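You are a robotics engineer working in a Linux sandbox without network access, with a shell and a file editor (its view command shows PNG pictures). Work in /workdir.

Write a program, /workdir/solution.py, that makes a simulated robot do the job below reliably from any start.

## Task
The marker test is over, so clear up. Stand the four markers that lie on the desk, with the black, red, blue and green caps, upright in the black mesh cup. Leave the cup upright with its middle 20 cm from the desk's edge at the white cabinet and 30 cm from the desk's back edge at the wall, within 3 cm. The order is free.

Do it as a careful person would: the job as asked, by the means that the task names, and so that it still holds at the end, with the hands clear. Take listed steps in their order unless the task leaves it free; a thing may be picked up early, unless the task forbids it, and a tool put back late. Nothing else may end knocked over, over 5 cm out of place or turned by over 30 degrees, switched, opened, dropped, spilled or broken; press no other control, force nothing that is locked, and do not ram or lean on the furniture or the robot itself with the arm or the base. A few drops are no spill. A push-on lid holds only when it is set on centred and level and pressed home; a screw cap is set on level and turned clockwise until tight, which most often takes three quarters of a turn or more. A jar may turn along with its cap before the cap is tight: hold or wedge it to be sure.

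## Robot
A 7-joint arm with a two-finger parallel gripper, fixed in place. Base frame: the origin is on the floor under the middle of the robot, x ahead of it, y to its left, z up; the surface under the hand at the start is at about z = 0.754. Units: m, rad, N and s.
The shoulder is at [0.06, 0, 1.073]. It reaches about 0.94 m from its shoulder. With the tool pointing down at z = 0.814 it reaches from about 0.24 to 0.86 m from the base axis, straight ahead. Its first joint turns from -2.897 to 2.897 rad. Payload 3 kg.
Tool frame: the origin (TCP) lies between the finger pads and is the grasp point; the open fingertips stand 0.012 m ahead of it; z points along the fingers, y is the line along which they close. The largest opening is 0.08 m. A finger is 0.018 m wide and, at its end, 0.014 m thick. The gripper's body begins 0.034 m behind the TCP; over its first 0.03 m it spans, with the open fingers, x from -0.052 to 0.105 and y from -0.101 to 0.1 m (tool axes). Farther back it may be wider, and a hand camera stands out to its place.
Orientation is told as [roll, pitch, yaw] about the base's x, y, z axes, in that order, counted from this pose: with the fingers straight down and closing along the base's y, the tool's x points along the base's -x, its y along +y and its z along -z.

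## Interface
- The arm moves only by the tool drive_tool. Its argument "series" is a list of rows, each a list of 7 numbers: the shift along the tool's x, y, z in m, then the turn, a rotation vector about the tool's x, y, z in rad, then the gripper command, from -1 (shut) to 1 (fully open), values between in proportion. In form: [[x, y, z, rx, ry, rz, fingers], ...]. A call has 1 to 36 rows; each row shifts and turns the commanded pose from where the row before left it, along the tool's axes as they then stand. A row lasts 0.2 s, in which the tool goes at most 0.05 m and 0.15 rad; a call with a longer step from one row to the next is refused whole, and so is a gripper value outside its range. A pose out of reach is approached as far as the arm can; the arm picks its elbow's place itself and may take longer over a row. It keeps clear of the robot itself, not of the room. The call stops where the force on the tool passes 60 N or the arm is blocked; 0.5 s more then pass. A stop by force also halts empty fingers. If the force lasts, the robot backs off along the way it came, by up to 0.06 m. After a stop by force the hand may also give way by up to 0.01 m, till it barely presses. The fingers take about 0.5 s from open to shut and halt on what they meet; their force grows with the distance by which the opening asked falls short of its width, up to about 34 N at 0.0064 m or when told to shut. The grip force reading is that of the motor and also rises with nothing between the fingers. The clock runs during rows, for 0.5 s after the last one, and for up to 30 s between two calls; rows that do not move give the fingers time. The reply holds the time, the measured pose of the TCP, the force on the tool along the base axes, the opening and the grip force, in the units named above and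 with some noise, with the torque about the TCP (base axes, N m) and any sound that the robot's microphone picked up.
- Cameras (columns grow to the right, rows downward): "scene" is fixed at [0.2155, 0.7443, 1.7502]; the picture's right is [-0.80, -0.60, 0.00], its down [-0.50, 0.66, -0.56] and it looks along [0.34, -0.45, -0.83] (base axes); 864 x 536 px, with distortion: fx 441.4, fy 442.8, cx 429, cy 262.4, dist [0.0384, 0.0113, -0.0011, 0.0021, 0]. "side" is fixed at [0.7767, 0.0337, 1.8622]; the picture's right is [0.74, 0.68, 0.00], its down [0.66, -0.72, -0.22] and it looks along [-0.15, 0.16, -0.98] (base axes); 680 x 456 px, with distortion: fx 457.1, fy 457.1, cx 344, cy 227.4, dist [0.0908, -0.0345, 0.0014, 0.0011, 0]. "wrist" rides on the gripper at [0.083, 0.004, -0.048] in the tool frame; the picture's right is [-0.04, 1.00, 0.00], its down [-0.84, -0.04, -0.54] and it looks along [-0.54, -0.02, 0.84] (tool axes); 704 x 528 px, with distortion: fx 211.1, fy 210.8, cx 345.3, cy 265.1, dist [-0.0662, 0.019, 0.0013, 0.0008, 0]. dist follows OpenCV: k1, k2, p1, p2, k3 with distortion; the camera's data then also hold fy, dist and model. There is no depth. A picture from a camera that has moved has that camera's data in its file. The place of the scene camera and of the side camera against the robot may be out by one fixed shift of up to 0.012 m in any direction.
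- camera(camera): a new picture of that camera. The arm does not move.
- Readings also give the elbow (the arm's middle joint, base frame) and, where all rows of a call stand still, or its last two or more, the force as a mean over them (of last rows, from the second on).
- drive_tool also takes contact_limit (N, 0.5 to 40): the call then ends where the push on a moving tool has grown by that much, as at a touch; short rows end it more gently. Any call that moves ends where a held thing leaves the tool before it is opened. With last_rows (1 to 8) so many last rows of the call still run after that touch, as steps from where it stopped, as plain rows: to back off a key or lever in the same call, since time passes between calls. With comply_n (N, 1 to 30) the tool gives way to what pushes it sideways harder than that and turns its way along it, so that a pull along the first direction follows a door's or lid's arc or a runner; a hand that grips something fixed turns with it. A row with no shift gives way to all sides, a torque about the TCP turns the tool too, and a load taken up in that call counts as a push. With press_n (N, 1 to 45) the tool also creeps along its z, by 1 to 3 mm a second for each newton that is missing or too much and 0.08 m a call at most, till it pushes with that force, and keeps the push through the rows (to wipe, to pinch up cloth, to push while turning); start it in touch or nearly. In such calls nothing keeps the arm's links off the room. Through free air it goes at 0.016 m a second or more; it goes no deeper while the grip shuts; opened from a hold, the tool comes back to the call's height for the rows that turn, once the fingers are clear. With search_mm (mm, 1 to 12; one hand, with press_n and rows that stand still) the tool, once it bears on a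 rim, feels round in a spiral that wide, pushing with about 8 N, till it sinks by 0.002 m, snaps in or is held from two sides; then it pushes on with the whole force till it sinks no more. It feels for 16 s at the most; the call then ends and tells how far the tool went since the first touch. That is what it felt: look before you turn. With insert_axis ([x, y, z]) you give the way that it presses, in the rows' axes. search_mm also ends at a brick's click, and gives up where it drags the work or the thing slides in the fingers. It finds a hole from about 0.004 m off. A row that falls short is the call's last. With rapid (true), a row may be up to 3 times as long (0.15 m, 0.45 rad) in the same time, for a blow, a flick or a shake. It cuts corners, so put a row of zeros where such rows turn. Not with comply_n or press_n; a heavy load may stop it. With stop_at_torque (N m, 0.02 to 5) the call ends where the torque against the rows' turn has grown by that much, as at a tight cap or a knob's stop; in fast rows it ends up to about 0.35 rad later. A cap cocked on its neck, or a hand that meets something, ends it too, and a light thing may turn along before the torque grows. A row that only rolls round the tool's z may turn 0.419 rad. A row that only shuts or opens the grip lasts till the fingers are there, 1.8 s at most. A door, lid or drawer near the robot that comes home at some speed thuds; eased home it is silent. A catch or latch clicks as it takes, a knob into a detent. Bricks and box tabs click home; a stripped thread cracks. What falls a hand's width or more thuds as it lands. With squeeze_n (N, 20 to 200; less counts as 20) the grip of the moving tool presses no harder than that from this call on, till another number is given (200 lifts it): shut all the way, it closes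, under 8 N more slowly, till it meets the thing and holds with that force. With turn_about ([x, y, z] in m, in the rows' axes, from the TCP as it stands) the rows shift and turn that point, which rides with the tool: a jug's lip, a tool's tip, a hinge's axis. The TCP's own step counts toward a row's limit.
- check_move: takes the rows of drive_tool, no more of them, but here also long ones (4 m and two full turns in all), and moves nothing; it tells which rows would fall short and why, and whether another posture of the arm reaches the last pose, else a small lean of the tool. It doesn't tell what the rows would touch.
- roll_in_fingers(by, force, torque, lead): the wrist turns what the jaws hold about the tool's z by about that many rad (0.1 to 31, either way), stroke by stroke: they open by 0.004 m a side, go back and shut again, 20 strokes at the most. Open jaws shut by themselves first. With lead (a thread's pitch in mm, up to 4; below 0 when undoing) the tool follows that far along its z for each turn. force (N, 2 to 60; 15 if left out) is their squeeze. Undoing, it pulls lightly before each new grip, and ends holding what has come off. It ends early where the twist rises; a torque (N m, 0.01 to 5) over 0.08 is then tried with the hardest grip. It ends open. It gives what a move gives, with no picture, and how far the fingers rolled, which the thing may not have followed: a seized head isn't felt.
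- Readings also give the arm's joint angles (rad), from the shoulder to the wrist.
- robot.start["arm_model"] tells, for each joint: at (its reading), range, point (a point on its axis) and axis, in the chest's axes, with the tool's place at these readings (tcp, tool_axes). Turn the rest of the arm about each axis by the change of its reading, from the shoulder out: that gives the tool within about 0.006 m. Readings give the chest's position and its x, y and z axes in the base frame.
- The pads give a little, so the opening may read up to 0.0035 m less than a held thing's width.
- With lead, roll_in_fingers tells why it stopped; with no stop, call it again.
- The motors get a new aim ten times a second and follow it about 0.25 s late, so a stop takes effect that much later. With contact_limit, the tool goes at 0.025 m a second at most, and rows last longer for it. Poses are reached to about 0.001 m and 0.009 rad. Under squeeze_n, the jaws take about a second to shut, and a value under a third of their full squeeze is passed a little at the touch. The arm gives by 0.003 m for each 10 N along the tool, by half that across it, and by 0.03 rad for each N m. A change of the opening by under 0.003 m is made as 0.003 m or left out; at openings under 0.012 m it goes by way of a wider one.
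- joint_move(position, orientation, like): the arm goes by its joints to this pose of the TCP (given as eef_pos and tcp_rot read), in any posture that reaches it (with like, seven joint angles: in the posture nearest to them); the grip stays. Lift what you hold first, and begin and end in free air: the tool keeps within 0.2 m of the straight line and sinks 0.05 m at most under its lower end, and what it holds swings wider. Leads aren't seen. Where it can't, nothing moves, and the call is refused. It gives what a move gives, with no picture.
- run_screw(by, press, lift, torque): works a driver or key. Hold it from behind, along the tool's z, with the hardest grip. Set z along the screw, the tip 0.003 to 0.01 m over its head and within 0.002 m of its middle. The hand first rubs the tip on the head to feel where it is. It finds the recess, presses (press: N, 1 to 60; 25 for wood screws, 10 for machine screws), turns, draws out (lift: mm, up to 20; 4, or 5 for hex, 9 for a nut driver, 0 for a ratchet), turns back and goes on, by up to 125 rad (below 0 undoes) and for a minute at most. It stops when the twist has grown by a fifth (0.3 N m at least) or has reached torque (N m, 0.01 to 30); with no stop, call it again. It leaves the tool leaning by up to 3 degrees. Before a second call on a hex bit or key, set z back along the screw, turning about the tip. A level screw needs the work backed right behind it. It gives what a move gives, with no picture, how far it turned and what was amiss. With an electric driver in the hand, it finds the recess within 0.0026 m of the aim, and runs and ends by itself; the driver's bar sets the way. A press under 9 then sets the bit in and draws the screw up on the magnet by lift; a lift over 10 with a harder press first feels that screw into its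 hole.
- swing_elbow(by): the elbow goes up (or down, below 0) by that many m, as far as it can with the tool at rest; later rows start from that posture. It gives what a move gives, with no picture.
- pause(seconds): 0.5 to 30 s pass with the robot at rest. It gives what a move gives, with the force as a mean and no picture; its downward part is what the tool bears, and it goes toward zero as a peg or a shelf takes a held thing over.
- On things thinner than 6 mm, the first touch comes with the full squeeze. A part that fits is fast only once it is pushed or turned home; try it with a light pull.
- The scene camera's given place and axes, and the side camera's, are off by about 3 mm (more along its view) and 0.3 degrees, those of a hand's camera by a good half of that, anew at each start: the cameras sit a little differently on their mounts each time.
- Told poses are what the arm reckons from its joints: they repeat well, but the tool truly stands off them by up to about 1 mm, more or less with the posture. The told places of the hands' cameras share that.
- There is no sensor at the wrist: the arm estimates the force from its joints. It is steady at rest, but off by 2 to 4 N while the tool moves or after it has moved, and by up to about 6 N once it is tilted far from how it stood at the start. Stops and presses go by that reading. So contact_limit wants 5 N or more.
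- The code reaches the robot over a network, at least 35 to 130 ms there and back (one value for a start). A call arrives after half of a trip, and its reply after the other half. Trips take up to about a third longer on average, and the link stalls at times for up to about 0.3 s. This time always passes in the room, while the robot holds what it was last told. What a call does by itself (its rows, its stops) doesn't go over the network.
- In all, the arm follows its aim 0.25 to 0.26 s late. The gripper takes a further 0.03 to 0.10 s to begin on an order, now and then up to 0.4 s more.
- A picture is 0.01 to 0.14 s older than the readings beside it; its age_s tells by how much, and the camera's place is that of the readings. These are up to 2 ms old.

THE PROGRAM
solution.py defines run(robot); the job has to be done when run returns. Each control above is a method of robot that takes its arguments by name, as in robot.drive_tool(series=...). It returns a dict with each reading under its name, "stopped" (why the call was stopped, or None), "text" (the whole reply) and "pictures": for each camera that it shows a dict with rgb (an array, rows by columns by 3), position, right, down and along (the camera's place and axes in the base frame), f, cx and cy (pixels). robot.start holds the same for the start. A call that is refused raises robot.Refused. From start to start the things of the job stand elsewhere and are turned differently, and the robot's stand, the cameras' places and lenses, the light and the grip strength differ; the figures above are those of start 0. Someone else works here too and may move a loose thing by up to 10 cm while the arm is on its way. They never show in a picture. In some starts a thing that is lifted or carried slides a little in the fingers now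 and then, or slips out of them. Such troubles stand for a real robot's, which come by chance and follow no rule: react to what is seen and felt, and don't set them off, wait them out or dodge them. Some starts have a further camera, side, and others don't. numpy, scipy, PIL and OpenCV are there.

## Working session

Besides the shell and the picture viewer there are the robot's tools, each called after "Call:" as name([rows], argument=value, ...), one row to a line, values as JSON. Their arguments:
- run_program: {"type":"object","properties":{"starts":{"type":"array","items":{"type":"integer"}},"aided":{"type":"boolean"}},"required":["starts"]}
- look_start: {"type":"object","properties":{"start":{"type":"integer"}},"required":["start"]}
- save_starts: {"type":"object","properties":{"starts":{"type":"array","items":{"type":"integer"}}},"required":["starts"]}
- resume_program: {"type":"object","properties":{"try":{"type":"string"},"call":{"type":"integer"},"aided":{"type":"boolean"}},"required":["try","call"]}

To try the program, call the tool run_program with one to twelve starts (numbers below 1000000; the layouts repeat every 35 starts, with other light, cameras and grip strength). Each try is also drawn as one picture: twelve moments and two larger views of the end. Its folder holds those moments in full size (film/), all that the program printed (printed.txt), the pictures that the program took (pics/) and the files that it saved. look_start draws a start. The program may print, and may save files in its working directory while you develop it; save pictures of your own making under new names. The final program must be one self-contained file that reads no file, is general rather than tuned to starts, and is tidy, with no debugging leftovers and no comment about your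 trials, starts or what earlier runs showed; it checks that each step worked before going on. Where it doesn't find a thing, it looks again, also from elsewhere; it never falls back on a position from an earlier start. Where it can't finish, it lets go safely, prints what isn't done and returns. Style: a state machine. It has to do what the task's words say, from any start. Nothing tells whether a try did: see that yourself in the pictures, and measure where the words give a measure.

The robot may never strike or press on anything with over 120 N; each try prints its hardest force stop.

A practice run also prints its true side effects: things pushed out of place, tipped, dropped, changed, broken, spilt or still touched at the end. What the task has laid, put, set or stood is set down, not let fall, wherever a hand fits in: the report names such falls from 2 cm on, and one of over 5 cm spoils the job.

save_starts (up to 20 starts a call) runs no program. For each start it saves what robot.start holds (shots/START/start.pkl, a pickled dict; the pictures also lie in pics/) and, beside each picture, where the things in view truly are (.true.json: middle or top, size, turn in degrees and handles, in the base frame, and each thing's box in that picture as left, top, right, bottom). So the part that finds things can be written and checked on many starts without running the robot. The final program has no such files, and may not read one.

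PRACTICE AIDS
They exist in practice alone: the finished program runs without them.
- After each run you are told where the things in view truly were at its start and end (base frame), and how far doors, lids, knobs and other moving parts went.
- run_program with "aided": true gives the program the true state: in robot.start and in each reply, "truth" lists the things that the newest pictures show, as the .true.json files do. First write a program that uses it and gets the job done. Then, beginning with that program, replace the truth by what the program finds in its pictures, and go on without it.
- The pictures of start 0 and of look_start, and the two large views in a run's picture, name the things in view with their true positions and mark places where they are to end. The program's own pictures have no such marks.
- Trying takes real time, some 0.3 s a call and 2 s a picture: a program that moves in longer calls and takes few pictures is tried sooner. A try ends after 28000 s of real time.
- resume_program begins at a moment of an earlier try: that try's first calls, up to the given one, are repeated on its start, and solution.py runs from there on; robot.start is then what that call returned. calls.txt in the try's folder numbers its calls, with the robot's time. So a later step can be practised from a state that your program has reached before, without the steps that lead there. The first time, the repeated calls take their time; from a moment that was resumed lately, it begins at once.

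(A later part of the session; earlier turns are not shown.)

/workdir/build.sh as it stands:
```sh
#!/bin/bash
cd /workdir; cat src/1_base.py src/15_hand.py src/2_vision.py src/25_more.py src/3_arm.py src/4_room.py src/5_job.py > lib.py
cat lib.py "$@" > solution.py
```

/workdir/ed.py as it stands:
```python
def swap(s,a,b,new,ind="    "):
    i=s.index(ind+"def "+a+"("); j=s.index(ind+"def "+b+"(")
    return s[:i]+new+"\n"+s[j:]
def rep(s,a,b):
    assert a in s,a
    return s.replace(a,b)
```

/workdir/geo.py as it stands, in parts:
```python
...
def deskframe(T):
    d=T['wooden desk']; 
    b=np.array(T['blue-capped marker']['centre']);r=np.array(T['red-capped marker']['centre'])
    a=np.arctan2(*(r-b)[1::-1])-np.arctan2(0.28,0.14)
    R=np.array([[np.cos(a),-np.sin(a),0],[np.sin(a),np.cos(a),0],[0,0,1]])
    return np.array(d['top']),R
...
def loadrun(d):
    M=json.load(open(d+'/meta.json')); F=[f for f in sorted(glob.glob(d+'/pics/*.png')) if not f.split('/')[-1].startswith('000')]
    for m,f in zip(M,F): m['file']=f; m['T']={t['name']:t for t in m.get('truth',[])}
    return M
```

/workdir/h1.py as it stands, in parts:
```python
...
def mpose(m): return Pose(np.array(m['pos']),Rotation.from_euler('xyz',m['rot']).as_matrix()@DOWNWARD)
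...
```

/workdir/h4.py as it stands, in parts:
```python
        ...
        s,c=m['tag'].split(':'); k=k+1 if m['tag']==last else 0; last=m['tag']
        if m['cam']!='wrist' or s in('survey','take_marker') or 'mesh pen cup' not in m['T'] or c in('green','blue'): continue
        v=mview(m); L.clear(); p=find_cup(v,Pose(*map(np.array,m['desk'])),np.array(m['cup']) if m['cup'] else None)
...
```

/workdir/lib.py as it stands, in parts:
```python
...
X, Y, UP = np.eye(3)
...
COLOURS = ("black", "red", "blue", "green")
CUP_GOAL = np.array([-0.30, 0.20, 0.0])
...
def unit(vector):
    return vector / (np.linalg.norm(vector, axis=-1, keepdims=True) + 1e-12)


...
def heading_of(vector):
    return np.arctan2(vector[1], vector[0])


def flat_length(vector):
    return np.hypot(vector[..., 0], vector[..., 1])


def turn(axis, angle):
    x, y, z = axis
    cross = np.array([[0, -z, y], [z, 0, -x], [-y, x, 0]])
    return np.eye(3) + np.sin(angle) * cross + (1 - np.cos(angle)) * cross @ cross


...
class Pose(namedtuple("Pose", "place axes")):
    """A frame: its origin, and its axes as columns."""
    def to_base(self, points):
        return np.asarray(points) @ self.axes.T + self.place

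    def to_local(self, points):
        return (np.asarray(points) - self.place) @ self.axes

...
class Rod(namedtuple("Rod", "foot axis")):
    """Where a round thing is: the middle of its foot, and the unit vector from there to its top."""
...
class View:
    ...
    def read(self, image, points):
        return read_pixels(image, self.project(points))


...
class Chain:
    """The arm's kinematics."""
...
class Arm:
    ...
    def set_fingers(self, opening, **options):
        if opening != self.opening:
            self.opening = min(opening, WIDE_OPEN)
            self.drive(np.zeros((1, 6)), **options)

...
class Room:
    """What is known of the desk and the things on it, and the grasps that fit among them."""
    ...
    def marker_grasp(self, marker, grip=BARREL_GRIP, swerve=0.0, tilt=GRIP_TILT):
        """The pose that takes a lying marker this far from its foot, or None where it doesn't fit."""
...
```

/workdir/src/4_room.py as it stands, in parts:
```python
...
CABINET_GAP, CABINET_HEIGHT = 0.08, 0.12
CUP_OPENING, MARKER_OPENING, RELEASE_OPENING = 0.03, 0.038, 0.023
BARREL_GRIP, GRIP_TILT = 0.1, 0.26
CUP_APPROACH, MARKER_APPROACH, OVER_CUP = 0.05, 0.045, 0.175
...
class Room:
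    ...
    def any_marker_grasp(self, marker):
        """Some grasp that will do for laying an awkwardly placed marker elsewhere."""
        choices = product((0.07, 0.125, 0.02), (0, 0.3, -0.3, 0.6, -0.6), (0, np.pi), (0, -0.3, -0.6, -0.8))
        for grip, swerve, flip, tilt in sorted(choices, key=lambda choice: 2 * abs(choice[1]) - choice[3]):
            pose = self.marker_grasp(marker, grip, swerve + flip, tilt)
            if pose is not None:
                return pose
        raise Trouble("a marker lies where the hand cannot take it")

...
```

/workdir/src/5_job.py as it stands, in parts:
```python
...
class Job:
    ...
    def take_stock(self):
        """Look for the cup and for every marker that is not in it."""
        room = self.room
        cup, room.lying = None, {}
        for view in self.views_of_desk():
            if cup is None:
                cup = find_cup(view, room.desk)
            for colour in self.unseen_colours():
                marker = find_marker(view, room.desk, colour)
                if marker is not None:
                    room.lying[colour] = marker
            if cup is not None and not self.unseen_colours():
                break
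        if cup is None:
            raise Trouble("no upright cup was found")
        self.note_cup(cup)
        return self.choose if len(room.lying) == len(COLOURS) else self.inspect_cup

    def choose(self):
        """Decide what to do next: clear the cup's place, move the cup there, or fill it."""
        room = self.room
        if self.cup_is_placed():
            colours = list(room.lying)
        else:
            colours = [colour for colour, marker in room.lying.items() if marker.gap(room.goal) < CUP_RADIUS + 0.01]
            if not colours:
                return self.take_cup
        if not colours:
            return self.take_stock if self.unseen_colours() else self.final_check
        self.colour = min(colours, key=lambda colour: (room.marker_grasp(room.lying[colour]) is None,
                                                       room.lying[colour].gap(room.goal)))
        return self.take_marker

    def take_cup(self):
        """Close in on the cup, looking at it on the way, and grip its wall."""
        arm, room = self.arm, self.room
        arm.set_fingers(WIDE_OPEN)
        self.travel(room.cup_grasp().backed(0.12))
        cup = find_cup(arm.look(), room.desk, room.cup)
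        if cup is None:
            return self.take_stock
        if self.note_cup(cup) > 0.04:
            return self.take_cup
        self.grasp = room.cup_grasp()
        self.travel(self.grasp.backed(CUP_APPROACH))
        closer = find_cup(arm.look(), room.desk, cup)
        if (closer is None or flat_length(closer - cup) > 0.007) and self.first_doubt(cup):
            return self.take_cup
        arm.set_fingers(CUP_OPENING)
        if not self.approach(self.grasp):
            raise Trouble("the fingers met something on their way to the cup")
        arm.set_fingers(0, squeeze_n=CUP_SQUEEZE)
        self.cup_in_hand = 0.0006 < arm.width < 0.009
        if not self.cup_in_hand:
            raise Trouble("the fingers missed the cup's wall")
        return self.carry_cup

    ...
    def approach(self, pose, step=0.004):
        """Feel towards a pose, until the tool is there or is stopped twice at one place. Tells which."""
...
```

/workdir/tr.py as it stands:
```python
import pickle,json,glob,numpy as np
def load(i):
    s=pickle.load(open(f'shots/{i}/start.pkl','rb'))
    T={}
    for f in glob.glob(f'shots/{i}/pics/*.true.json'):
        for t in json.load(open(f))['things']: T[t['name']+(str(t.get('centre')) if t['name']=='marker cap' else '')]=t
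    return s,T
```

```bash
cd /workdir && ls shots | tr '\n' ' '; cat > t5.py <<'E'
from lib import *
from tr import load; import geo
np.set_printoptions(precision=2,suppress=True,linewidth=200)
s,T=load(20); o,R=geo.deskframe(T); D=Pose(o+R@[.29,-.42,0],R); C=Chain(s); room=Room(C); room.desk=D
print(C.lowest,C.highest, s['arm_model']['range'])
m=Rod(np.array([0.4161,0.8392,0.7661]),unit(np.array([-0.994,-0.1096,0])))
for grip in (0.1,0.125):
  for flip in (0,np.pi):
    for sw in (0,0.15,-0.15,0.3,-0.3,0.6,-0.6):
        ok=[t for t in (0.26,0,-0.3,-0.6,-0.8,0.5) if room.marker_grasp(m,grip,sw+flip,t) is not None]
        if ok: print(grip,round(flip,1),sw,ok)
for i in range(35):
    s,T=load(i); o,R=geo.deskframe(T); D=Pose(o+R@[.29,-.42,0],R); C=Chain(s)
    print(i,[round(float(flat_length(np.array(T[c+'-capped marker']['centre'])-0.031*D.axes[:,0]-C.points[0])),2) for c in ('red','black')],end='; ')
E
python t5.py
```

```text
0 1 10 11 12 13 14 15 16 17 18 19 2 20 21 22 23 24 25 26 27 28 29 3 30 31 32 33 34 35 36 37 38 39 4 5 6 7 8 9 [-2.76 -1.63 -2.76  0.55 -2.46 -0.5  -3.5 ] [2.76 1.63 2.76 2.99 2.46 3.04 1.93] [[-2.86234, 2.86234], [-1.72788, 1.72788], [-2.86234, 2.86234], [0.10472, 3.03687], [-2.86234, 2.86234], [-0.57596, 3.12414], [-3.64774, 2.07694]]
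0.1 3.1 0.3 [-0.8]
0.1 3.1 0.6 [-0.6, -0.8]
0.125 3.1 0.3 [-0.6, -0.8]
0.125 3.1 0.6 [-0.6, -0.8]
0 [0.72, 0.59]; 1 [0.65, 0.53]; 2 [0.65, 0.52]; 3 [0.68, 0.55]; 4 [0.69, 0.56]; 5 [0.71, 0.58]; 6 [0.67, 0.54]; 7 [0.65, 0.53]; 8 [0.7, 0.57]; 9 [0.71, 0.58]; 10 [0.69, 0.56]; 11 [0.65, 0.52]; 12 [0.67, 0.54]; 13 [0.65, 0.52]; 14 [0.66, 0.53]; 15 [0.69, 0.56]; 16 [0.72, 0.59]; 17 [0.66, 0.53]; 18 [0.74, 0.61]; 19 [0.72, 0.59]; 20 [0.87, 0.76]; 21 [0.64, 0.51]; 22 [0.65, 0.52]; 23 [0.67, 0.54]; 24 [0.65, 0.52]; 25 [0.66, 0.53]; 26 [0.67, 0.54]; 27 [0.69, 0.56]; 28 [0.7, 0.57]; 29 [0.66, 0.53]; 30 [0.66, 0.53]; 31 [0.73, 0.61]; 32 [0.73, 0.6]; 33 [0.75, 0.62]; 34 [0.67, 0.54]; 
```

```bash
cd /workdir && cat >> ed.py <<'E'
def edit(f,*pairs):
    s=open('src/'+f).read()
    for a,b in pairs: s=rep(s,a,b)
    open('src/'+f,'w').write(s)
E
python - <<'E'
from ed import *
edit('4_room.py',
 ('CUP_OPENING, MARKER_OPENING, RELEASE_OPENING = 0.03, 0.038, 0.023','CUP_OPENING, MARKER_OPENING, SKEWED_OPENING, RELEASE_OPENING = 0.03, 0.038, 0.052, 0.023'),
 ('BARREL_GRIP, GRIP_TILT = 0.1, 0.26','BARREL_GRIP, GRIP_TILT = 0.098, 0.26'),
 ('product((0.07, 0.125, 0.02), (0, 0.3, -0.3, 0.6, -0.6), (0, np.pi), (0, -0.3, -0.6, -0.8))','product((0.09, 0.02), (0, 0.25, -0.25, 0.45, -0.45, 0.65, -0.65), (0, np.pi), (0, -0.3, -0.6, -0.8))'))
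edit('5_job.py',
 ('''            return self.take_marker
        if not self.approach(self.grasp):''','''            return self.take_marker
        arm.set_fingers(MARKER_OPENING if usual else SKEWED_OPENING)
        if not self.approach(self.grasp):'''))
E
./build.sh src/dev.py; sed -i 's/for grip in (0.1,0.125)/for grip in (0.09,0.07)/; s/(0,0.15,-0.15,0.3,-0.3,0.6,-0.6)/(0,0.25,0.45,0.65)/' t5.py; python t5.py | head -8
cat > ev.py <<'E'
import sys,glob,re,json,numpy as np,geo
from h1 import *
np.set_printoptions(precision=3,suppress=True)
for d in sorted(sum([glob.glob('runs/'+a+'*') for a in sys.argv[1:]],[])):
    L=open(d+'/log.txt').read().split('\n'); S=[l.split()[1] if l.startswith('STATE') else 'TROUBLE' for l in L if l.startswith(('STATE','TROUBLE'))]
    s=' '.join(S).replace('choose take_marker bring_marker lower_marker release_marker inspect_cup','M').replace('survey measure_desk take_stock','S').replace('choose take_cup carry_cup','C').replace('choose final_check','F')
    ev=[]; P={}; M=geo.loadrun(d); H={}
    for m in M:
        st,c=m['tag'].split(':')
        for n,t in m['T'].items():
            if 'centre' not in t or not('capped' in n or 'cup' in n): continue
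            p=np.array(t['centre'])
            if m['held'] and n.startswith(c): H.setdefault(c,[]).append(mpose(m).to_local(p))
            elif n in P and np.linalg.norm(p-P[n])>0.008 and not(st=='carry_cup' and 'cup' in n) and not(st=='inspect_cup' and n.startswith(c)): ev.append(f"{n[:4]} moved {np.linalg.norm(p-P[n]):.3f} @{st}:{c}")
            P[n]=p
    for c,v in H.items():
        if np.ptp(v,axis=0).max()>0.002 or not -0.036<v[0][0]<-0.022: ev.append(f'{c} slid {(np.array(v)[[0,-1]][:,::2]*1000).round().tolist()}')
    T={}
    for m in M: T.update(m['T'])
    if 'wooden desk' in T:
        k=T['wooden desk']; g=np.array(k['top'])+turn(UP,np.radians(k['yaw']+90))@[-.01,-.22,0]
        ev.insert(0,'err %.0f tilts %s'%(1000*flat_length(P['mesh pen cup']-g),[T[c+'-capped marker']['tilt'] for c in COLOURS]))
    print(d[5:],s,'|',*ev)
E
python ev.py 010_start12 010_start14
```

```text
[-2.76 -1.63 -2.76  0.55 -2.46 -0.5  -3.5 ] [2.76 1.63 2.76 2.99 2.46 3.04 1.93] [[-2.86234, 2.86234], [-1.72788, 1.72788], [-2.86234, 2.86234], [0.10472, 3.03687], [-2.86234, 2.86234], [-0.57596, 3.12414], [-3.64774, 2.07694]]
0.09 3.1 0.45 [-0.6, -0.8]
0.09 3.1 0.65 [-0.6, -0.8]
0.07 3.1 0.45 [-0.8]
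0.07 3.1 0.65 [-0.6, -0.8]
0 [0.72, 0.59]; 1 [0.65, 0.53]; 2 [0.65, 0.52]; 3 [0.68, 0.55]; 4 [0.69, 0.56]; 5 [0.71, 0.58]; 6 [0.67, 0.54]; 7 [0.65, 0.53]; 8 [0.7, 0.57]; 9 [0.71, 0.58]; 10 [0.69, 0.56]; 11 [0.65, 0.52]; 12 [0.67, 0.54]; 13 [0.65, 0.52]; 14 [0.66, 0.53]; 15 [0.69, 0.56]; 16 [0.72, 0.59]; 17 [0.66, 0.53]; 18 [0.74, 0.61]; 19 [0.72, 0.59]; 20 [0.87, 0.76]; 21 [0.64, 0.51]; 22 [0.65, 0.52]; 23 [0.67, 0.54]; 24 [0.65, 0.52]; 25 [0.66, 0.53]; 26 [0.67, 0.54]; 27 [0.69, 0.56]; 28 [0.7, 0.57]; 29 [0.66, 0.53]; 30 [0.66, 0.53]; 31 [0.73, 0.61]; 32 [0.73, 0.6]; 33 [0.75, 0.62]; 34 [0.67, 0.54]; 010_start12 S C M M M M F | err 10 tilts [19, 0, 34, 16]
010_start14 S C M M M M F | err 12 tilts [33, 0, 34, 30] mesh moved 0.010 @inspect_cup:green blue moved 0.011 @inspect_cup:green gree moved 0.023 @lower_marker:black blac moved 0.009 @lower_marker:red gree moved 0.009 @lower_marker:red
```

Call:
run_program(starts=[55,90,50,51,52,54,56,57,59,60,61,62], aided=true)

```text
start 55: the program ran to its end; ended at 300 s after 189 calls; force stops 0; side effects: none; picture: runs/013_start55/film.png
truly, at the start (base frame, m): mesh pen cup middle [0.73, 0.466, 0.808], turned 104.0 degrees; wooden desk top [0.478, 0.716, 0.758], turned -83.0 degrees; black-capped marker middle [0.255, 0.741, 0.766], turned -83.0 degrees; red-capped marker middle [0.345, 0.832, 0.766], turned -83.0 degrees; blue-capped marker middle [0.239, 0.538, 0.766], turned -83.0 degrees; green-capped marker middle [0.297, 0.645, 0.766], turned -83.0 degrees; marker cap middle [0.18, 0.531, 0.767], turned -83.0 degrees
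truly, at the end (base frame, m): mesh pen cup middle [0.481, 0.498, 0.808], turned 104.0 degrees; wooden desk top [0.478, 0.716, 0.758], turned -83.0 degrees; black-capped marker middle [0.476, 0.522, 0.831], turned 74.0 degrees; red-capped marker middle [0.463, 0.481, 0.831], turned 152.0 degrees; blue-capped marker middle [0.498, 0.516, 0.831], turned 72.0 degrees; green-capped marker middle [0.487, 0.475, 0.831], turned 74.0 degrees; marker cap middle [0.475, 0.522, 0.89], turned 74.0 degrees; marker cap middle [0.463, 0.48, 0.89], turned 152.0 degrees; marker cap middle [0.498, 0.516, 0.89], turned 72.0 degrees; marker cap middle [0.487, 0.475, 0.89], turned 74.0 degrees; folded paper middle [0.61, 0.579, 0.759], its own corners [[0.543, 0.608, 0.758], [0.551, 0.537, 0.76], [0.675, 0.548, 0.76], [0.665, 0.625, 0.758]], 39% lying open
Done: the four markers stand in the cup, and the cup is in its place.

start 90: the program ran to its end; ended at 304 s after 189 calls; force stops 0; side effects: none; picture: runs/013_start90/film.png
truly, at the start (base frame, m): mesh pen cup middle [0.73, 0.466, 0.808], turned 104.0 degrees; wooden desk top [0.479, 0.716, 0.758], turned -83.0 degrees; black-capped marker middle [0.256, 0.741, 0.766], turned -83.0 degrees; red-capped marker middle [0.346, 0.832, 0.766], turned -83.0 degrees; blue-capped marker middle [0.239, 0.537, 0.766], turned -83.0 degrees; green-capped marker middle [0.297, 0.645, 0.766], turned -83.0 degrees; marker cap middle [0.18, 0.531, 0.767], turned -83.0 degrees; marker cap middle [0.238, 0.638, 0.767], turned -83.0 degrees; marker cap middle [0.197, 0.734, 0.767], turned -83.0 degrees
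truly, at the end (base frame, m): mesh pen cup middle [0.482, 0.501, 0.808], turned 103.0 degrees; wooden desk top [0.479, 0.716, 0.758], turned -83.0 degrees; black-capped marker middle [0.475, 0.525, 0.831], turned 77.0 degrees; red-capped marker middle [0.463, 0.485, 0.831], turned 83.0 degrees; blue-capped marker middle [0.494, 0.519, 0.831], turned 70.0 degrees; green-capped marker middle [0.486, 0.478, 0.831], turned 72.0 degrees; marker cap middle [0.474, 0.526, 0.89], turned 77.0 degrees; marker cap middle [0.463, 0.485, 0.89], turned 83.0 degrees; marker cap middle [0.494, 0.519, 0.89], turned 70.0 degrees; marker cap middle [0.485, 0.478, 0.89], turned 72.0 degrees; folded paper middle [0.61, 0.579, 0.759], its own corners [[0.543, 0.608, 0.758], [0.552, 0.537, 0.76], [0.675, 0.548, 0.76], [0.666, 0.624, 0.758]], 39% lying open
Done: the four markers stand in the cup, and the cup is in its place.

start 50: the program ran to its end; ended at 229 s after 155 calls; force stops 0; side effects: none; picture: runs/013_start50/film.png
truly, at the start (base frame, m): mesh pen cup middle [0.85, 0.054, 0.797], turned -143.0 degrees; wooden desk top [0.726, 0.338, 0.746], turned -87.0 degrees; black-capped marker middle [0.505, 0.376, 0.754], turned -87.0 degrees; red-capped marker middle [0.601, 0.462, 0.754], turned -87.0 degrees; blue-capped marker middle [0.476, 0.175, 0.754], turned -87.0 degrees; green-capped marker middle [0.54, 0.278, 0.754], turned -87.0 degrees; marker cap middle [0.446, 0.373, 0.755], turned -87.0 degrees; marker cap middle [0.481, 0.275, 0.755], turned -87.0 degrees; marker cap middle [0.416, 0.172, 0.755], turned -87.0 degrees; marker cap middle [0.541, 0.459, 0.755], turned -87.0 degrees
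truly, at the end (base frame, m): mesh pen cup middle [0.719, 0.12, 0.797], turned -144.0 degrees; wooden desk top [0.726, 0.338, 0.746], turned -87.0 degrees; black-capped marker middle [0.727, 0.139, 0.819], turned 34.0 degrees; red-capped marker middle [0.695, 0.116, 0.819], turned 44.0 degrees; blue-capped marker middle [0.745, 0.118, 0.819], turned 45.0 degrees; green-capped marker middle [0.707, 0.098, 0.819], turned 45.0 degrees; marker cap middle [0.695, 0.116, 0.878], turned 44.0 degrees; marker cap middle [0.726, 0.14, 0.878], turned 34.0 degrees; marker cap middle [0.707, 0.099, 0.878], turned 45.0 degrees; marker cap middle [0.744, 0.119, 0.878], turned 45.0 degrees; folded paper middle [0.848, 0.193, 0.747], its own corners [[0.783, 0.226, 0.746], [0.788, 0.154, 0.748], [0.912, 0.158, 0.748], [0.907, 0.235, 0.746]], 39% lying open
Done: the four markers stand in the cup, and the cup is in its place.

start 51: the program ran to its end; ended at 247 s after 155 calls; force stops 0; side effects: none; picture: runs/013_start51/film.png
truly, at the start (base frame, m): mesh pen cup middle [0.804, 0.086, 0.799], turned -56.0 degrees; wooden desk top [0.747, 0.342, 0.748], turned -90.0 degrees; black-capped marker middle [0.529, 0.392, 0.756], turned -90.0 degrees; red-capped marker middle [0.629, 0.472, 0.756], turned -90.0 degrees; blue-capped marker middle [0.488, 0.192, 0.756], turned -90.0 degrees; green-capped marker middle [0.558, 0.292, 0.756], turned -90.0 degrees; marker cap middle [0.469, 0.392, 0.757], turned -90.0 degrees
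truly, at the end (base frame, m): mesh pen cup middle [0.731, 0.118, 0.799], turned -69.0 degrees; wooden desk top [0.747, 0.342, 0.748], turned -90.0 degrees; black-capped marker middle [0.745, 0.133, 0.821], turned 38.0 degrees; red-capped marker middle [0.711, 0.113, 0.821], turned 39.0 degrees; blue-capped marker middle [0.756, 0.117, 0.821], turned 36.0 degrees; green-capped marker middle [0.721, 0.094, 0.821], turned 42.0 degrees; marker cap middle [0.711, 0.113, 0.88], turned 39.0 degrees; marker cap middle [0.745, 0.134, 0.88], turned 38.0 degrees; marker cap middle [0.721, 0.095, 0.88], turned 42.0 degrees; marker cap middle [0.755, 0.118, 0.88], turned 36.0 degrees; folded paper middle [0.862, 0.19, 0.749], its own corners [[0.798, 0.226, 0.748], [0.799, 0.155, 0.75], [0.923, 0.152, 0.75], [0.922, 0.229, 0.748]], 39% lying open
Done: the four markers stand in the cup, and the cup is in its place.

start 52: the program ran to its end; ended at 258 s after 170 calls; force stops 0; side effects: none; picture: runs/013_start52/film.png
truly, at the start (base frame, m): mesh pen cup middle [0.78, -0.048, 0.8], turned 179.0 degrees; wooden desk top [0.712, 0.282, 0.749], turned -92.0 degrees; black-capped marker middle [0.495, 0.338, 0.757], turned -92.0 degrees; red-capped marker middle [0.597, 0.415, 0.757], turned -92.0 degrees; blue-capped marker middle [0.449, 0.14, 0.757], turned -92.0 degrees; green-capped marker middle [0.522, 0.237, 0.757], turned -92.0 degrees; marker cap middle [0.463, 0.239, 0.758], turned -92.0 degrees; marker cap middle [0.436, 0.34, 0.758], turned -92.0 degrees; marker cap middle [0.538, 0.417, 0.758], turned -92.0 degrees; marker cap middle [0.39, 0.141, 0.758], turned -92.0 degrees
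truly, at the end (base frame, m): mesh pen cup middle [0.691, 0.061, 0.8], turned 177.0 degrees; wooden desk top [0.712, 0.282, 0.749], turned -92.0 degrees; black-capped marker middle [0.703, 0.081, 0.822], turned 6.0 degrees; red-capped marker middle [0.672, 0.066, 0.822], turned -9.0 degrees; blue-capped marker middle [0.716, 0.064, 0.822], turned 13.0 degrees; green-capped marker middle [0.68, 0.042, 0.822], turned 20.0 degrees; marker cap middle [0.672, 0.066, 0.881], turned -9.0 degrees; marker cap middle [0.703, 0.082, 0.881], turned 6.0 degrees; marker cap middle [0.68, 0.043, 0.881], turned 20.0 degrees; marker cap middle [0.716, 0.065, 0.881], turned 13.0 degrees; folded paper middle [0.822, 0.127, 0.75], its own corners [[0.76, 0.165, 0.749], [0.758, 0.094, 0.751], [0.882, 0.087, 0.751], [0.884, 0.164, 0.749]], 39% lying open
Done: the four markers stand in the cup, and the cup is in its place.

start 54: the program ran to its end; ended at 243 s after 153 calls; force stops 0; side effects: none; picture: runs/013_start54/film.png
truly, at the start (base frame, m): mesh pen cup middle [0.905, 0.087, 0.792], turned -114.0 degrees; wooden desk top [0.749, 0.342, 0.742], turned -90.0 degrees; black-capped marker middle [0.53, 0.391, 0.749], turned -90.0 degrees; red-capped marker middle [0.629, 0.471, 0.749], turned -90.0 degrees; blue-capped marker middle [0.49, 0.191, 0.749], turned -90.0 degrees; green-capped marker middle [0.56, 0.291, 0.749], turned -90.0 degrees; marker cap middle [0.431, 0.19, 0.75], turned -90.0 degrees; marker cap middle [0.501, 0.291, 0.75], turned -90.0 degrees
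truly, at the end (base frame, m): mesh pen cup middle [0.735, 0.117, 0.792], turned -116.0 degrees; wooden desk top [0.749, 0.342, 0.742], turned -90.0 degrees; black-capped marker middle [0.75, 0.134, 0.814], turned 32.0 degrees; red-capped marker middle [0.717, 0.113, 0.814], turned 27.0 degrees; blue-capped marker middle [0.761, 0.118, 0.814], turned 16.0 degrees; green-capped marker middle [0.729, 0.09, 0.814], turned 48.0 degrees; marker cap middle [0.717, 0.114, 0.874], turned 27.0 degrees; marker cap middle [0.75, 0.135, 0.873], turned 32.0 degrees; marker cap middle [0.729, 0.09, 0.873], turned 48.0 degrees; marker cap middle [0.76, 0.119, 0.873], turned 16.0 degrees; folded paper middle [0.864, 0.191, 0.742], its own corners [[0.8, 0.227, 0.742], [0.801, 0.155, 0.743], [0.925, 0.153, 0.743], [0.924, 0.23, 0.742]], 39% lying open
Done: the four markers stand in the cup, and the cup is in its place.

start 56: the program ran to its end; ended at 675 s after 398 calls; force stops 0; side effects: none; picture: runs/013_start56/film.png
truly, at the start (base frame, m): mesh pen cup middle [0.627, -0.022, 0.811], turned -148.0 degrees; wooden desk top [0.671, 0.322, 0.76], turned -88.0 degrees; black-capped marker middle [0.451, 0.363, 0.768], turned -88.0 degrees; red-capped marker middle [0.547, 0.447, 0.768], turned -88.0 degrees; blue-capped marker middle [0.419, 0.161, 0.768], turned -88.0 degrees; green-capped marker middle [0.485, 0.264, 0.768], turned -88.0 degrees; marker cap middle [0.426, 0.262, 0.769], turned -88.0 degrees; marker cap middle [0.36, 0.159, 0.769], turned -88.0 degrees; marker cap middle [0.392, 0.36, 0.769], turned -88.0 degrees; marker cap middle [0.488, 0.444, 0.769], turned -88.0 degrees
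truly, at the end (base frame, m): mesh pen cup middle [0.666, 0.102, 0.811], turned -155.0 degrees; wooden desk top [0.671, 0.322, 0.76], turned -88.0 degrees; black-capped marker middle [0.651, 0.099, 0.827], turned 29.0 degrees; red-capped marker middle [0.676, 0.124, 0.833], turned 31.0 degrees; blue-capped marker middle [0.667, 0.086, 0.827], turned 36.0 degrees; green-capped marker middle [0.673, 0.108, 0.825], turned -6.0 degrees; marker cap middle [0.63, 0.123, 0.877], turned 29.0 degrees; marker cap middle [0.675, 0.125, 0.892], turned 31.0 degrees; marker cap middle [0.64, 0.071, 0.877], turned 36.0 degrees; marker cap middle [0.706, 0.111, 0.874], turned -6.0 degrees; folded paper middle [0.792, 0.175, 0.761], its own corners [[0.727, 0.208, 0.76], [0.731, 0.137, 0.762], [0.855, 0.139, 0.762], [0.851, 0.216, 0.76]], 39% lying open
bring_marker: the cup is not where it was
take_cup: the fingers met something on their way to the cup
take_cup: the fingers met something on their way to the cup
Done: the four markers stand in the cup, and the cup is in its place.

start 57: the program ran to its end; ended at 290 s after 189 calls; force stops 0; side effects: none; picture: runs/013_start57/film.png
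truly, at the start (base frame, m): mesh pen cup middle [0.919, 0.087, 0.792], turned 143.0 degrees; wooden desk top [0.682, 0.337, 0.742], turned -87.0 degrees; black-capped marker middle [0.461, 0.374, 0.749], turned -87.0 degrees; red-capped marker middle [0.556, 0.46, 0.749], turned -87.0 degrees; blue-capped marker middle [0.433, 0.172, 0.749], turned -87.0 degrees; green-capped marker middle [0.497, 0.276, 0.749], turned -87.0 degrees
truly, at the end (base frame, m): mesh pen cup middle [0.677, 0.112, 0.792], turned -170.0 degrees; wooden desk top [0.682, 0.337, 0.742], turned -87.0 degrees; black-capped marker middle [0.693, 0.134, 0.814], turned 28.0 degrees; red-capped marker middle [0.656, 0.11, 0.814], turned 34.0 degrees; blue-capped marker middle [0.705, 0.114, 0.814], turned 37.0 degrees; green-capped marker middle [0.67, 0.091, 0.814], turned 40.0 degrees; marker cap middle [0.656, 0.111, 0.873], turned 34.0 degrees; marker cap middle [0.693, 0.134, 0.873], turned 28.0 degrees; marker cap middle [0.67, 0.092, 0.873], turned 40.0 degrees; marker cap middle [0.705, 0.115, 0.873], turned 37.0 degrees; folded paper middle [0.806, 0.193, 0.742], its own corners [[0.74, 0.225, 0.742], [0.745, 0.154, 0.743], [0.869, 0.159, 0.743], [0.864, 0.235, 0.742]], 39% lying open
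Done: the four markers stand in the cup, and the cup is in its place.

start 59: the program ran to its end; ended at 238 s after 157 calls; force stops 0; side effects: none; picture: runs/013_start59/film.png
truly, at the start (base frame, m): mesh pen cup middle [0.837, -0.092, 0.808], turned 133.0 degrees; wooden desk top [0.694, 0.288, 0.757], turned -91.0 degrees; black-capped marker middle [0.477, 0.344, 0.765], turned -91.0 degrees; red-capped marker middle [0.579, 0.421, 0.765], turned -91.0 degrees; blue-capped marker middle [0.432, 0.145, 0.765], turned -91.0 degrees; green-capped marker middle [0.504, 0.243, 0.765], turned -91.0 degrees; marker cap middle [0.418, 0.345, 0.766], turned -91.0 degrees; marker cap middle [0.519, 0.423, 0.766], turned -91.0 degrees; marker cap middle [0.445, 0.244, 0.766], turned -91.0 degrees
truly, at the end (base frame, m): mesh pen cup middle [0.671, 0.07, 0.808], turned 132.0 degrees; wooden desk top [0.694, 0.288, 0.757], turned -91.0 degrees; black-capped marker middle [0.684, 0.09, 0.83], turned 31.0 degrees; red-capped marker middle [0.65, 0.066, 0.83], turned 31.0 degrees; blue-capped marker middle [0.695, 0.072, 0.83], turned 32.0 degrees; green-capped marker middle [0.662, 0.048, 0.83], turned 29.0 degrees; marker cap middle [0.65, 0.067, 0.889], turned 31.0 degrees; marker cap middle [0.684, 0.09, 0.889], turned 31.0 degrees; marker cap middle [0.661, 0.049, 0.889], turned 29.0 degrees; marker cap middle [0.695, 0.072, 0.889], turned 32.0 degrees; folded paper middle [0.805, 0.134, 0.758], its own corners [[0.743, 0.172, 0.757], [0.741, 0.1, 0.759], [0.865, 0.095, 0.759], [0.867, 0.171, 0.757]], 39% lying open
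Done: the four markers stand in the cup, and the cup is in its place.

start 60: the program ran to its end; ended at 244 s after 160 calls; force stops 0; side effects: none; picture: runs/013_start60/film.png
truly, at the start (base frame, m): mesh pen cup middle [0.873, -0.031, 0.804], turned -76.0 degrees; wooden desk top [0.718, 0.259, 0.753], turned -95.0 degrees; black-capped marker middle [0.505, 0.329, 0.761], turned -95.0 degrees; red-capped marker middle [0.612, 0.399, 0.761], turned -95.0 degrees; blue-capped marker middle [0.446, 0.134, 0.761], turned -95.0 degrees; green-capped marker middle [0.525, 0.227, 0.761], turned -95.0 degrees; marker cap middle [0.446, 0.335, 0.762], turned -95.0 degrees; marker cap middle [0.466, 0.233, 0.762], turned -95.0 degrees; marker cap middle [0.387, 0.14, 0.762], turned -95.0 degrees; marker cap middle [0.553, 0.405, 0.762], turned -95.0 degrees
truly, at the end (base frame, m): mesh pen cup middle [0.685, 0.042, 0.804], turned -75.0 degrees; wooden desk top [0.718, 0.259, 0.753], turned -95.0 degrees; black-capped marker middle [0.701, 0.054, 0.826], turned 28.0 degrees; red-capped marker middle [0.663, 0.041, 0.826], turned 39.0 degrees; blue-capped marker middle [0.709, 0.038, 0.826], turned 40.0 degrees; green-capped marker middle [0.672, 0.019, 0.826], turned 39.0 degrees; marker cap middle [0.663, 0.041, 0.885], turned 39.0 degrees; marker cap middle [0.7, 0.055, 0.885], turned 28.0 degrees; marker cap middle [0.671, 0.019, 0.885], turned 39.0 degrees; marker cap middle [0.709, 0.038, 0.885], turned 40.0 degrees; folded paper middle [0.818, 0.097, 0.754], its own corners [[0.758, 0.139, 0.753], [0.752, 0.068, 0.755], [0.875, 0.053, 0.755], [0.882, 0.13, 0.753]], 39% lying open
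Done: the four markers stand in the cup, and the cup is in its place.

start 61: the program ran to its end; ended at 235 s after 155 calls; force stops 0; side effects: none; picture: runs/013_start61/film.png
truly, at the start (base frame, m): mesh pen cup middle [0.711, -0.103, 0.797], turned 135.0 degrees; wooden desk top [0.736, 0.248, 0.746], turned -95.0 degrees; black-capped marker middle [0.523, 0.318, 0.754], turned -95.0 degrees; red-capped marker middle [0.63, 0.389, 0.754], turned -95.0 degrees; blue-capped marker middle [0.465, 0.123, 0.754], turned -95.0 degrees; green-capped marker middle [0.544, 0.216, 0.754], turned -95.0 degrees
truly, at the end (base frame, m): mesh pen cup middle [0.697, 0.026, 0.797], turned 130.0 degrees; wooden desk top [0.736, 0.248, 0.746], turned -95.0 degrees; black-capped marker middle [0.712, 0.041, 0.819], turned 22.0 degrees; red-capped marker middle [0.686, 0.028, 0.819], turned 26.0 degrees; blue-capped marker middle [0.726, 0.024, 0.819], turned 18.0 degrees; green-capped marker middle [0.687, 0.003, 0.819], turned 14.0 degrees; marker cap middle [0.685, 0.028, 0.878], turned 26.0 degrees; marker cap middle [0.711, 0.042, 0.878], turned 22.0 degrees; marker cap middle [0.687, 0.004, 0.878], turned 14.0 degrees; marker cap middle [0.726, 0.024, 0.878], turned 18.0 degrees; folded paper middle [0.836, 0.087, 0.747], its own corners [[0.777, 0.129, 0.746], [0.771, 0.058, 0.748], [0.894, 0.043, 0.748], [0.9, 0.12, 0.746]], 39% lying open
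Done: the four markers stand in the cup, and the cup is in its place.

start 62: the program ran to its end; ended at 238 s after 158 calls; force stops 0; side effects: none; picture: runs/013_start62/film.png
truly, at the start (base frame, m): mesh pen cup middle [0.801, 0.117, 0.798], turned 39.0 degrees; wooden desk top [0.697, 0.36, 0.747], turned -90.0 degrees; black-capped marker middle [0.478, 0.408, 0.755], turned -90.0 degrees; red-capped marker middle [0.577, 0.489, 0.755], turned -90.0 degrees; blue-capped marker middle [0.439, 0.208, 0.755], turned -90.0 degrees; green-capped marker middle [0.508, 0.309, 0.755], turned -90.0 degrees; marker cap middle [0.38, 0.208, 0.756], turned -90.0 degrees
truly, at the end (base frame, m): mesh pen cup middle [0.684, 0.138, 0.798], turned 40.0 degrees; wooden desk top [0.697, 0.36, 0.747], turned -90.0 degrees; black-capped marker middle [0.698, 0.154, 0.82], turned 27.0 degrees; red-capped marker middle [0.664, 0.13, 0.82], turned 28.0 degrees; blue-capped marker middle [0.71, 0.138, 0.82], turned 29.0 degrees; green-capped marker middle [0.676, 0.113, 0.82], turned 30.0 degrees; marker cap middle [0.664, 0.131, 0.879], turned 28.0 degrees; marker cap middle [0.698, 0.155, 0.879], turned 27.0 degrees; marker cap middle [0.675, 0.114, 0.879], turned 30.0 degrees; marker cap middle [0.71, 0.138, 0.879], turned 29.0 degrees; folded paper middle [0.812, 0.209, 0.748], its own corners [[0.749, 0.245, 0.747], [0.75, 0.174, 0.749], [0.874, 0.172, 0.749], [0.873, 0.248, 0.747]], 39% lying open
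Done: the four markers stand in the cup, and the cup is in its place.
```

```bash
cd /workdir && python ev.py 013
```

```text
013_start50 S C M M M M F | err 9 tilts [0, 0, 0, 0]
013_start51 S C M M M M F | err 7 tilts [0, 0, 0, 0]
013_start52 S choose take_cup take_cup take_cup carry_cup M M M choose take_marker bring_marker lower_marker bring_marker lower_marker release_marker inspect_cup F | err 4 tilts [0, 0, 0, 0] mesh moved 0.063 @take_cup:None
013_start54 S C M M M M F | err 6 tilts [0, 0, 0, 0]
013_start55 S C M M M choose take_marker lay_marker_down take_stock inspect_cup M F | err 14 tilts [0, 0, 0, 0] red- moved 0.098 @take_stock:red
013_start56 S C M M choose take_marker bring_marker lower_marker bring_marker lower_marker bring_marker lower_marker bring_marker lower_marker bring_marker lower_marker bring_marker lower_marker bring_marker lower_marker release_marker inspect_cup C inspect_cup choose take_marker bring_marker lower_marker bring_marker lower_marker bring_marker lower_marker bring_marker lower_marker bring_marker lower_marker bring_marker lower_marker bring_marker lower_marker bring_marker TROUBLE recover lay_marker_down take_stock inspect_cup choose take_cup TROUBLE recover take_stock inspect_cup choose take_cup TROUBLE recover take_stock inspect_cup C inspect_cup M F | err 3 tilts [32, 0, 32, 34] gree moved 0.037 @bring_marker:black mesh moved 0.013 @lower_marker:black blue moved 0.019 @lower_marker:black gree moved 0.019 @lower_marker:black blac moved 0.040 @carry_cup:black blue moved 0.018 @carry_cup:black gree moved 0.021 @carry_cup:black mesh moved 0.024 @bring_marker:red blac moved 0.028 @bring_marker:red gree moved 0.030 @bring_marker:red red- moved 0.287 @take_stock:red blac moved 0.030 @carry_cup:red blue moved 0.028 @carry_cup:red gree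 moved 0.028 @carry_cup:red black slid [[-26.0, 14.0], [-29.0, 24.0]] red slid [[-29.0, 14.0], [-28.0, 15.0]]
013_start57 S C C C M M M M F | err 8 tilts [0, 0, 0, 0] red slid [[-30.0, 16.0], [-31.0, 16.0]]
013_start59 S C M M M M F | err 9 tilts [0, 0, 0, 0]
013_start60 S choose take_cup take_cup take_cup carry_cup M M M M F | err 4 tilts [0, 0, 0, 0] mesh moved 0.059 @take_cup:None mesh moved 0.016 @take_cup:None
013_start61 S C M M M M F | err 11 tilts [0, 0, 0, 0]
013_start62 S C choose take_marker take_marker bring_marker lower_marker release_marker inspect_cup M M M F | err 4 tilts [0, 0, 0, 0]
013_start90 S C M M M choose take_marker lay_marker_down take_stock inspect_cup M F | err 15 tilts [0, 0, 0, 0] red- moved 0.122 @take_stock:red blue slid [[-26.0, 14.0], [-26.0, 15.0]]
```

```bash
cd /workdir && cat > g1.py <<'E'
from h1 import *
for d in sorted(sum([glob.glob('runs/'+a+'*') for a in sys.argv[1:]],[])):
    M=geo.loadrun(d); T={}
    for m in M:
        for k,v in m['T'].items(): T.setdefault(k,v)
    o,R=geo.deskframe(T); D=Pose(o+R@[.29,-.42,0],R); E=Pose(*map(np.array,M[-1]['desk']))
    cup=[m['T']['mesh pen cup']['centre'] for m in M if 'mesh pen cup' in m['T']][-1]
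    print(d[5:],'goal err',(D.to_local(E.to_base(CUP_GOAL))-CUP_GOAL)*1000,'yaw',np.degrees(heading_of(E.axes[:,0])-heading_of(R[:,0])).round(1),'cup-goal',(E.to_local(cup)-CUP_GOAL)[:2]*1000)
E
python g1.py 013 008; sed -e 's/ q \[[^]]*\]//' runs/013_start57/log.txt | awk '/STATE take_cup/{p=1} /STATE take_marker/{exit} p' | cut -c1-220
```

```text
008_start10 goal err [-6.3 -1.4 -0.1] yaw -0.3 cup-goal [0.6 2.9]
008_start11 goal err [-7.4 -0.1  0.4] yaw 0.0 cup-goal [-0.2  0.7]
008_start13 goal err [-2.1 -0.1  0.7] yaw -0.2 cup-goal [-0.8  1.3]
008_start3 goal err [-9.9  0.   0. ] yaw -0.3 cup-goal [-1.  2.]
008_start7 goal err [-10.5  -1.6   1.1] yaw -0.1 cup-goal [0.8 3.5]
008_start9 goal err [-7.1 -1.9  0.3] yaw -0.1 cup-goal [-0.4  3.3]
013_start50 goal err [-8.4 -0.5  0.6] yaw -0.2 cup-goal [-0.1  3.2]
013_start51 goal err [-7.2 -2.4  0.7] yaw 0.3 cup-goal [ 1.8 -1.7]
013_start52 goal err [-3.7 -3.9  0.6] yaw 0.3 cup-goal [-0.6  2.4]
013_start54 goal err [-5.5 -5.3  1. ] yaw 0.0 cup-goal [0.9 0.3]
013_start55 goal err [-12.3   1.3   0.6] yaw -0.1 cup-goal [-0.3  1.8]
013_start56 goal err [-4.6 -1.8  0.2] yaw -0.4 cup-goal [0.2 2.2]
013_start57 goal err [-7.9 -5.8  0.1] yaw -0.1 cup-goal [-0.6  1.5]
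013_start59 goal err [-7.1 -0.   0.1] yaw -0.4 cup-goal [-0.3  1.5]
013_start60 goal err [-1.9 -2.6  0.1] yaw -0.2 cup-goal [-0.1  3.5]
013_start61 goal err [-9.5 -3.3  0.6] yaw -0.1 cup-goal [ 0.9 -1.4]
013_start62 goal err [-5.1 -4.8  0.3] yaw 0.1 cup-goal [0.5 2.8]
013_start90 goal err [-9.9  2.7  0.2] yaw -0.2 cup-goal [-1.9  3.4]
STATE take_cup None cup [0.9177 0.0816 0.7421] cpu 1.7
  17 joint 27.2 [0.8679, 0.1187, 0.941] F [-2.0, 0.0, 0.8] w 0.08 0.1  
  18 PIC wrist []
     find_cup [] [0.9158 0.0826 0.7421] 
  19 joint 28.8 [0.8921, 0.1226, 0.8761] F [-2.5, -0.7, 0.0] w 0.08 0.1  
  20 PIC wrist []
     find_cup [] [0.9159 0.0827 0.7421] 
  21 drive 30.0 [0.892, 0.1225, 0.876] F [-2.4, -0.8, 0.0] w 0.0299 0.0  
  22 drive 33.2 [0.9114, 0.1246, 0.8305] F [-2.5, -0.9, 0.3] w 0.0299 0.0 {'contact_limit': 6} 
  23 drive 34.3 [0.9115, 0.1241, 0.8318] F [-2.3, -0.9, 2.1] w 0.0044 21.6 {'squeeze_n': 35} 
STATE carry_cup None cup [0.9158 0.0826 0.7421] cpu 2.1
  24 drive 35.7 [0.9113, 0.1242, 0.8606] F [-1.4, 0.7, -0.4] w 0.0044 22.4  
  25 drive 37.2 [0.8246, 0.134, 0.8603] F [-2.5, -1.0, 0.1] w 0.0 17.2  stopped in row 5: the held thing left the tool; the commanded pose is now the measured one
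  26 drive 42.4 [0.8239, 0.1336, 0.8272] F [-2.1, -0.6, -1.1] w 0.0 17.3 {'contact_limit': 6} 
  27 drive 43.3 [0.8239, 0.1337, 0.8285] F [-2.1, -0.7, -1.0] w 0.0 16.8  
  28 drive 44.1 [0.8237, 0.1334, 0.827] F [-1.7, -0.6, -0.4] w 0.0 17.1 {'contact_limit': 6} 
  29 drive 44.9 [0.824, 0.1338, 0.8285] F [-2.3, -0.6, -0.7] w 0.0 16.7  
  30 drive 46.0 [0.824, 0.1337, 0.8284] F [-2.3, -0.6, -0.8] w 0.0299 0.0  
  31 drive 48.0 [0.7811, 0.1297, 0.9299] F [-3.6, -0.3, 0.5] w 0.0299 0.0  
  32 drive 49.2 [0.7811, 0.1298, 0.9297] F [-3.3, -0.4, 0.3] w 0.08 0.0  
  33 PIC wrist [('mesh ', [0.888, 0.086, 0.792], 0)]
     find_cup [] [0.8846 0.0818 0.7421] 
STATE choose None cup [0.8846 0.0818 0.7421] cpu 2.1
STATE take_cup None cup [0.8846 0.0818 0.7421] cpu 2.1
  34 joint 51.6 [0.8568, 0.1206, 0.948] F [-1.0, -1.7, -0.8] w 0.08 0.2  
  35 PIC wrist []
     find_cup [] [0.8852 0.0815 0.7421] 
  36 joint 53.2 [0.8719, 0.1219, 0.8796] F [-0.8, -1.0, -0.5] w 0.08 0.1  
  37 PIC wrist []
     find_cup [] [0.8855 0.082  0.7421] 
  38 drive 55.0 [0.8717, 0.1221, 0.8793] F [-1.0, -0.9, -0.4] w 0.0299 0.1  
  39 drive 58.2 [0.8816, 0.1233, 0.8304] F [-1.6, 0.5, -0.2] w 0.0299 0.1 {'contact_limit': 6} 
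  40 drive 59.3 [0.8815, 0.1235, 0.8314] F [-1.1, 0.5, 1.9] w 0.0046 22.0 {'squeeze_n': 35} 
STATE carry_cup None cup [0.8852 0.0815 0.7421] cpu 2.9
  41 drive 60.7 [0.8808, 0.1229, 0.8608] F [-1.0, -0.1, -0.8] w 0.0044 22.2  
  42 drive 62.3 [0.785, 0.1366, 0.8612] F [-0.2, -0.5, -0.2] w 0.0 17.0  stopped in row 6: the held thing left the tool; the commanded pose is now the measured one
  43 drive 67.5 [0.7848, 0.1366, 0.8259] F [-2.0, -0.5, -0.8] w 0.0 16.9 {'contact_limit': 6} 
  44 drive 68.3 [0.785, 0.1369, 0.8272] F [-2.0, -0.6, -0.3] w 0.0 17.2  
  45 drive 69.2 [0.7848, 0.1366, 0.8259] F [-1.7, -0.2, -1.0] w 0.0 16.7 {'contact_limit': 6} 
  46 drive 70.0 [0.7849, 0.1368, 0.8274] F [-1.9, -0.3, -0.5] w 0.0 17.4  
  47 drive 71.0 [0.7849, 0.1367, 0.8273] F [-1.8, -0.3, -0.6] w 0.0299 0.0  
  48 drive 72.9 [0.7626, 0.1344, 0.934] F [-1.1, -1.6, -0.8] w 0.0299 0.1  
  49 drive 73.9 [0.7628, 0.1345, 0.9343] F [-1.1, -1.6, -0.4] w 0.0798 0.0  
  50 PIC wrist [('mesh ', [0.836, 0.084, 0.792], 0)]
     find_cup [] [0.834  0.0795 0.7421] 
STATE choose None cup [0.834  0.0795 0.7421] cpu 3.0
STATE take_cup None cup [0.834  0.0795 0.7421] cpu 3.0
  51 joint 76.2 [0.8294, 0.1216, 0.9499] F [0.6, -0.1, -0.7] w 0.0798 0.0  
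  52 PIC wrist []
     find_cup [] [0.8351 0.0791 0.7421] 
  53 joint 77.4 [0.8308, 0.1202, 0.8818] F [-0.7, -1.3, -0.5] w 0.0798 0.0  
  54 PIC wrist []
     find_cup [] [0.8347 0.0798 0.7421] 
  55 drive 78.7 [0.8311, 0.1212, 0.8804] F [-0.5, -0.6, -0.6] w 0.0299 0.1  
  56 drive 82.0 [0.8307, 0.1208, 0.8301] F [-0.1, -0.4, -1.0] w 0.0299 0.0 {'contact_limit': 6} 
  57 drive 83.0 [0.831, 0.1207, 0.8314] F [0.3, -0.1, 1.2] w 0.0041 22.2 {'squeeze_n': 35} 
STATE carry_cup None cup [0.8351 0.0791 0.7421] cpu 3.3
  58 drive 84.5 [0.8305, 0.1208, 0.8611] F [0.7, -0.9, -0.7] w 0.0041 21.6  
  59 drive 86.9 [0.6741, 0.152, 0.8605] F [0.3, 0.1, -2.4] w 0.0039 21.6  
  60 drive 92.3 [0.6746, 0.1527, 0.8323] F [-0.3, 0.9, -0.1] w 0.0041 21.8 {'contact_limit': 6} stopped in row 23: the force on the tool changed by as much as was asked; the commanded pose now lies on the r
  61 drive 93.1 [0.6739, 0.152, 0.8335] F [-0.1, 1.4, -0.2] w 0.0041 22.3  
  62 drive 95.0 [0.6737, 0.1534, 0.8315] F [-1.0, 0.3, 1.9] w 0.0041 21.4 {'contact_limit': 6} stopped in row 5: the force on the tool changed by as much as was asked; the commanded pose now lies on the ro
  63 drive 95.8 [0.6733, 0.1522, 0.8318] F [0.2, -0.2, 0.4] w 0.0041 22.1  
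  64 drive 96.8 [0.6733, 0.1522, 0.8317] F [0.7, -0.4, -1.2] w 0.0301 0.1  
  65 drive 98.7 [0.6736, 0.1516, 0.9415] F [-0.6, -1.7, -1.0] w 0.0301 0.1  
  66 drive 99.9 [0.6735, 0.1517, 0.9415] F [-0.4, -1.2, -0.4] w 0.08 0.1  
  67 PIC wrist [('mesh ', [0.677, 0.112, 0.792], 0)]
     find_cup [] [0.6754 0.1073 0.7421] 
STATE choose None cup [0.6754 0.1073 0.7421] cpu 3.4
```

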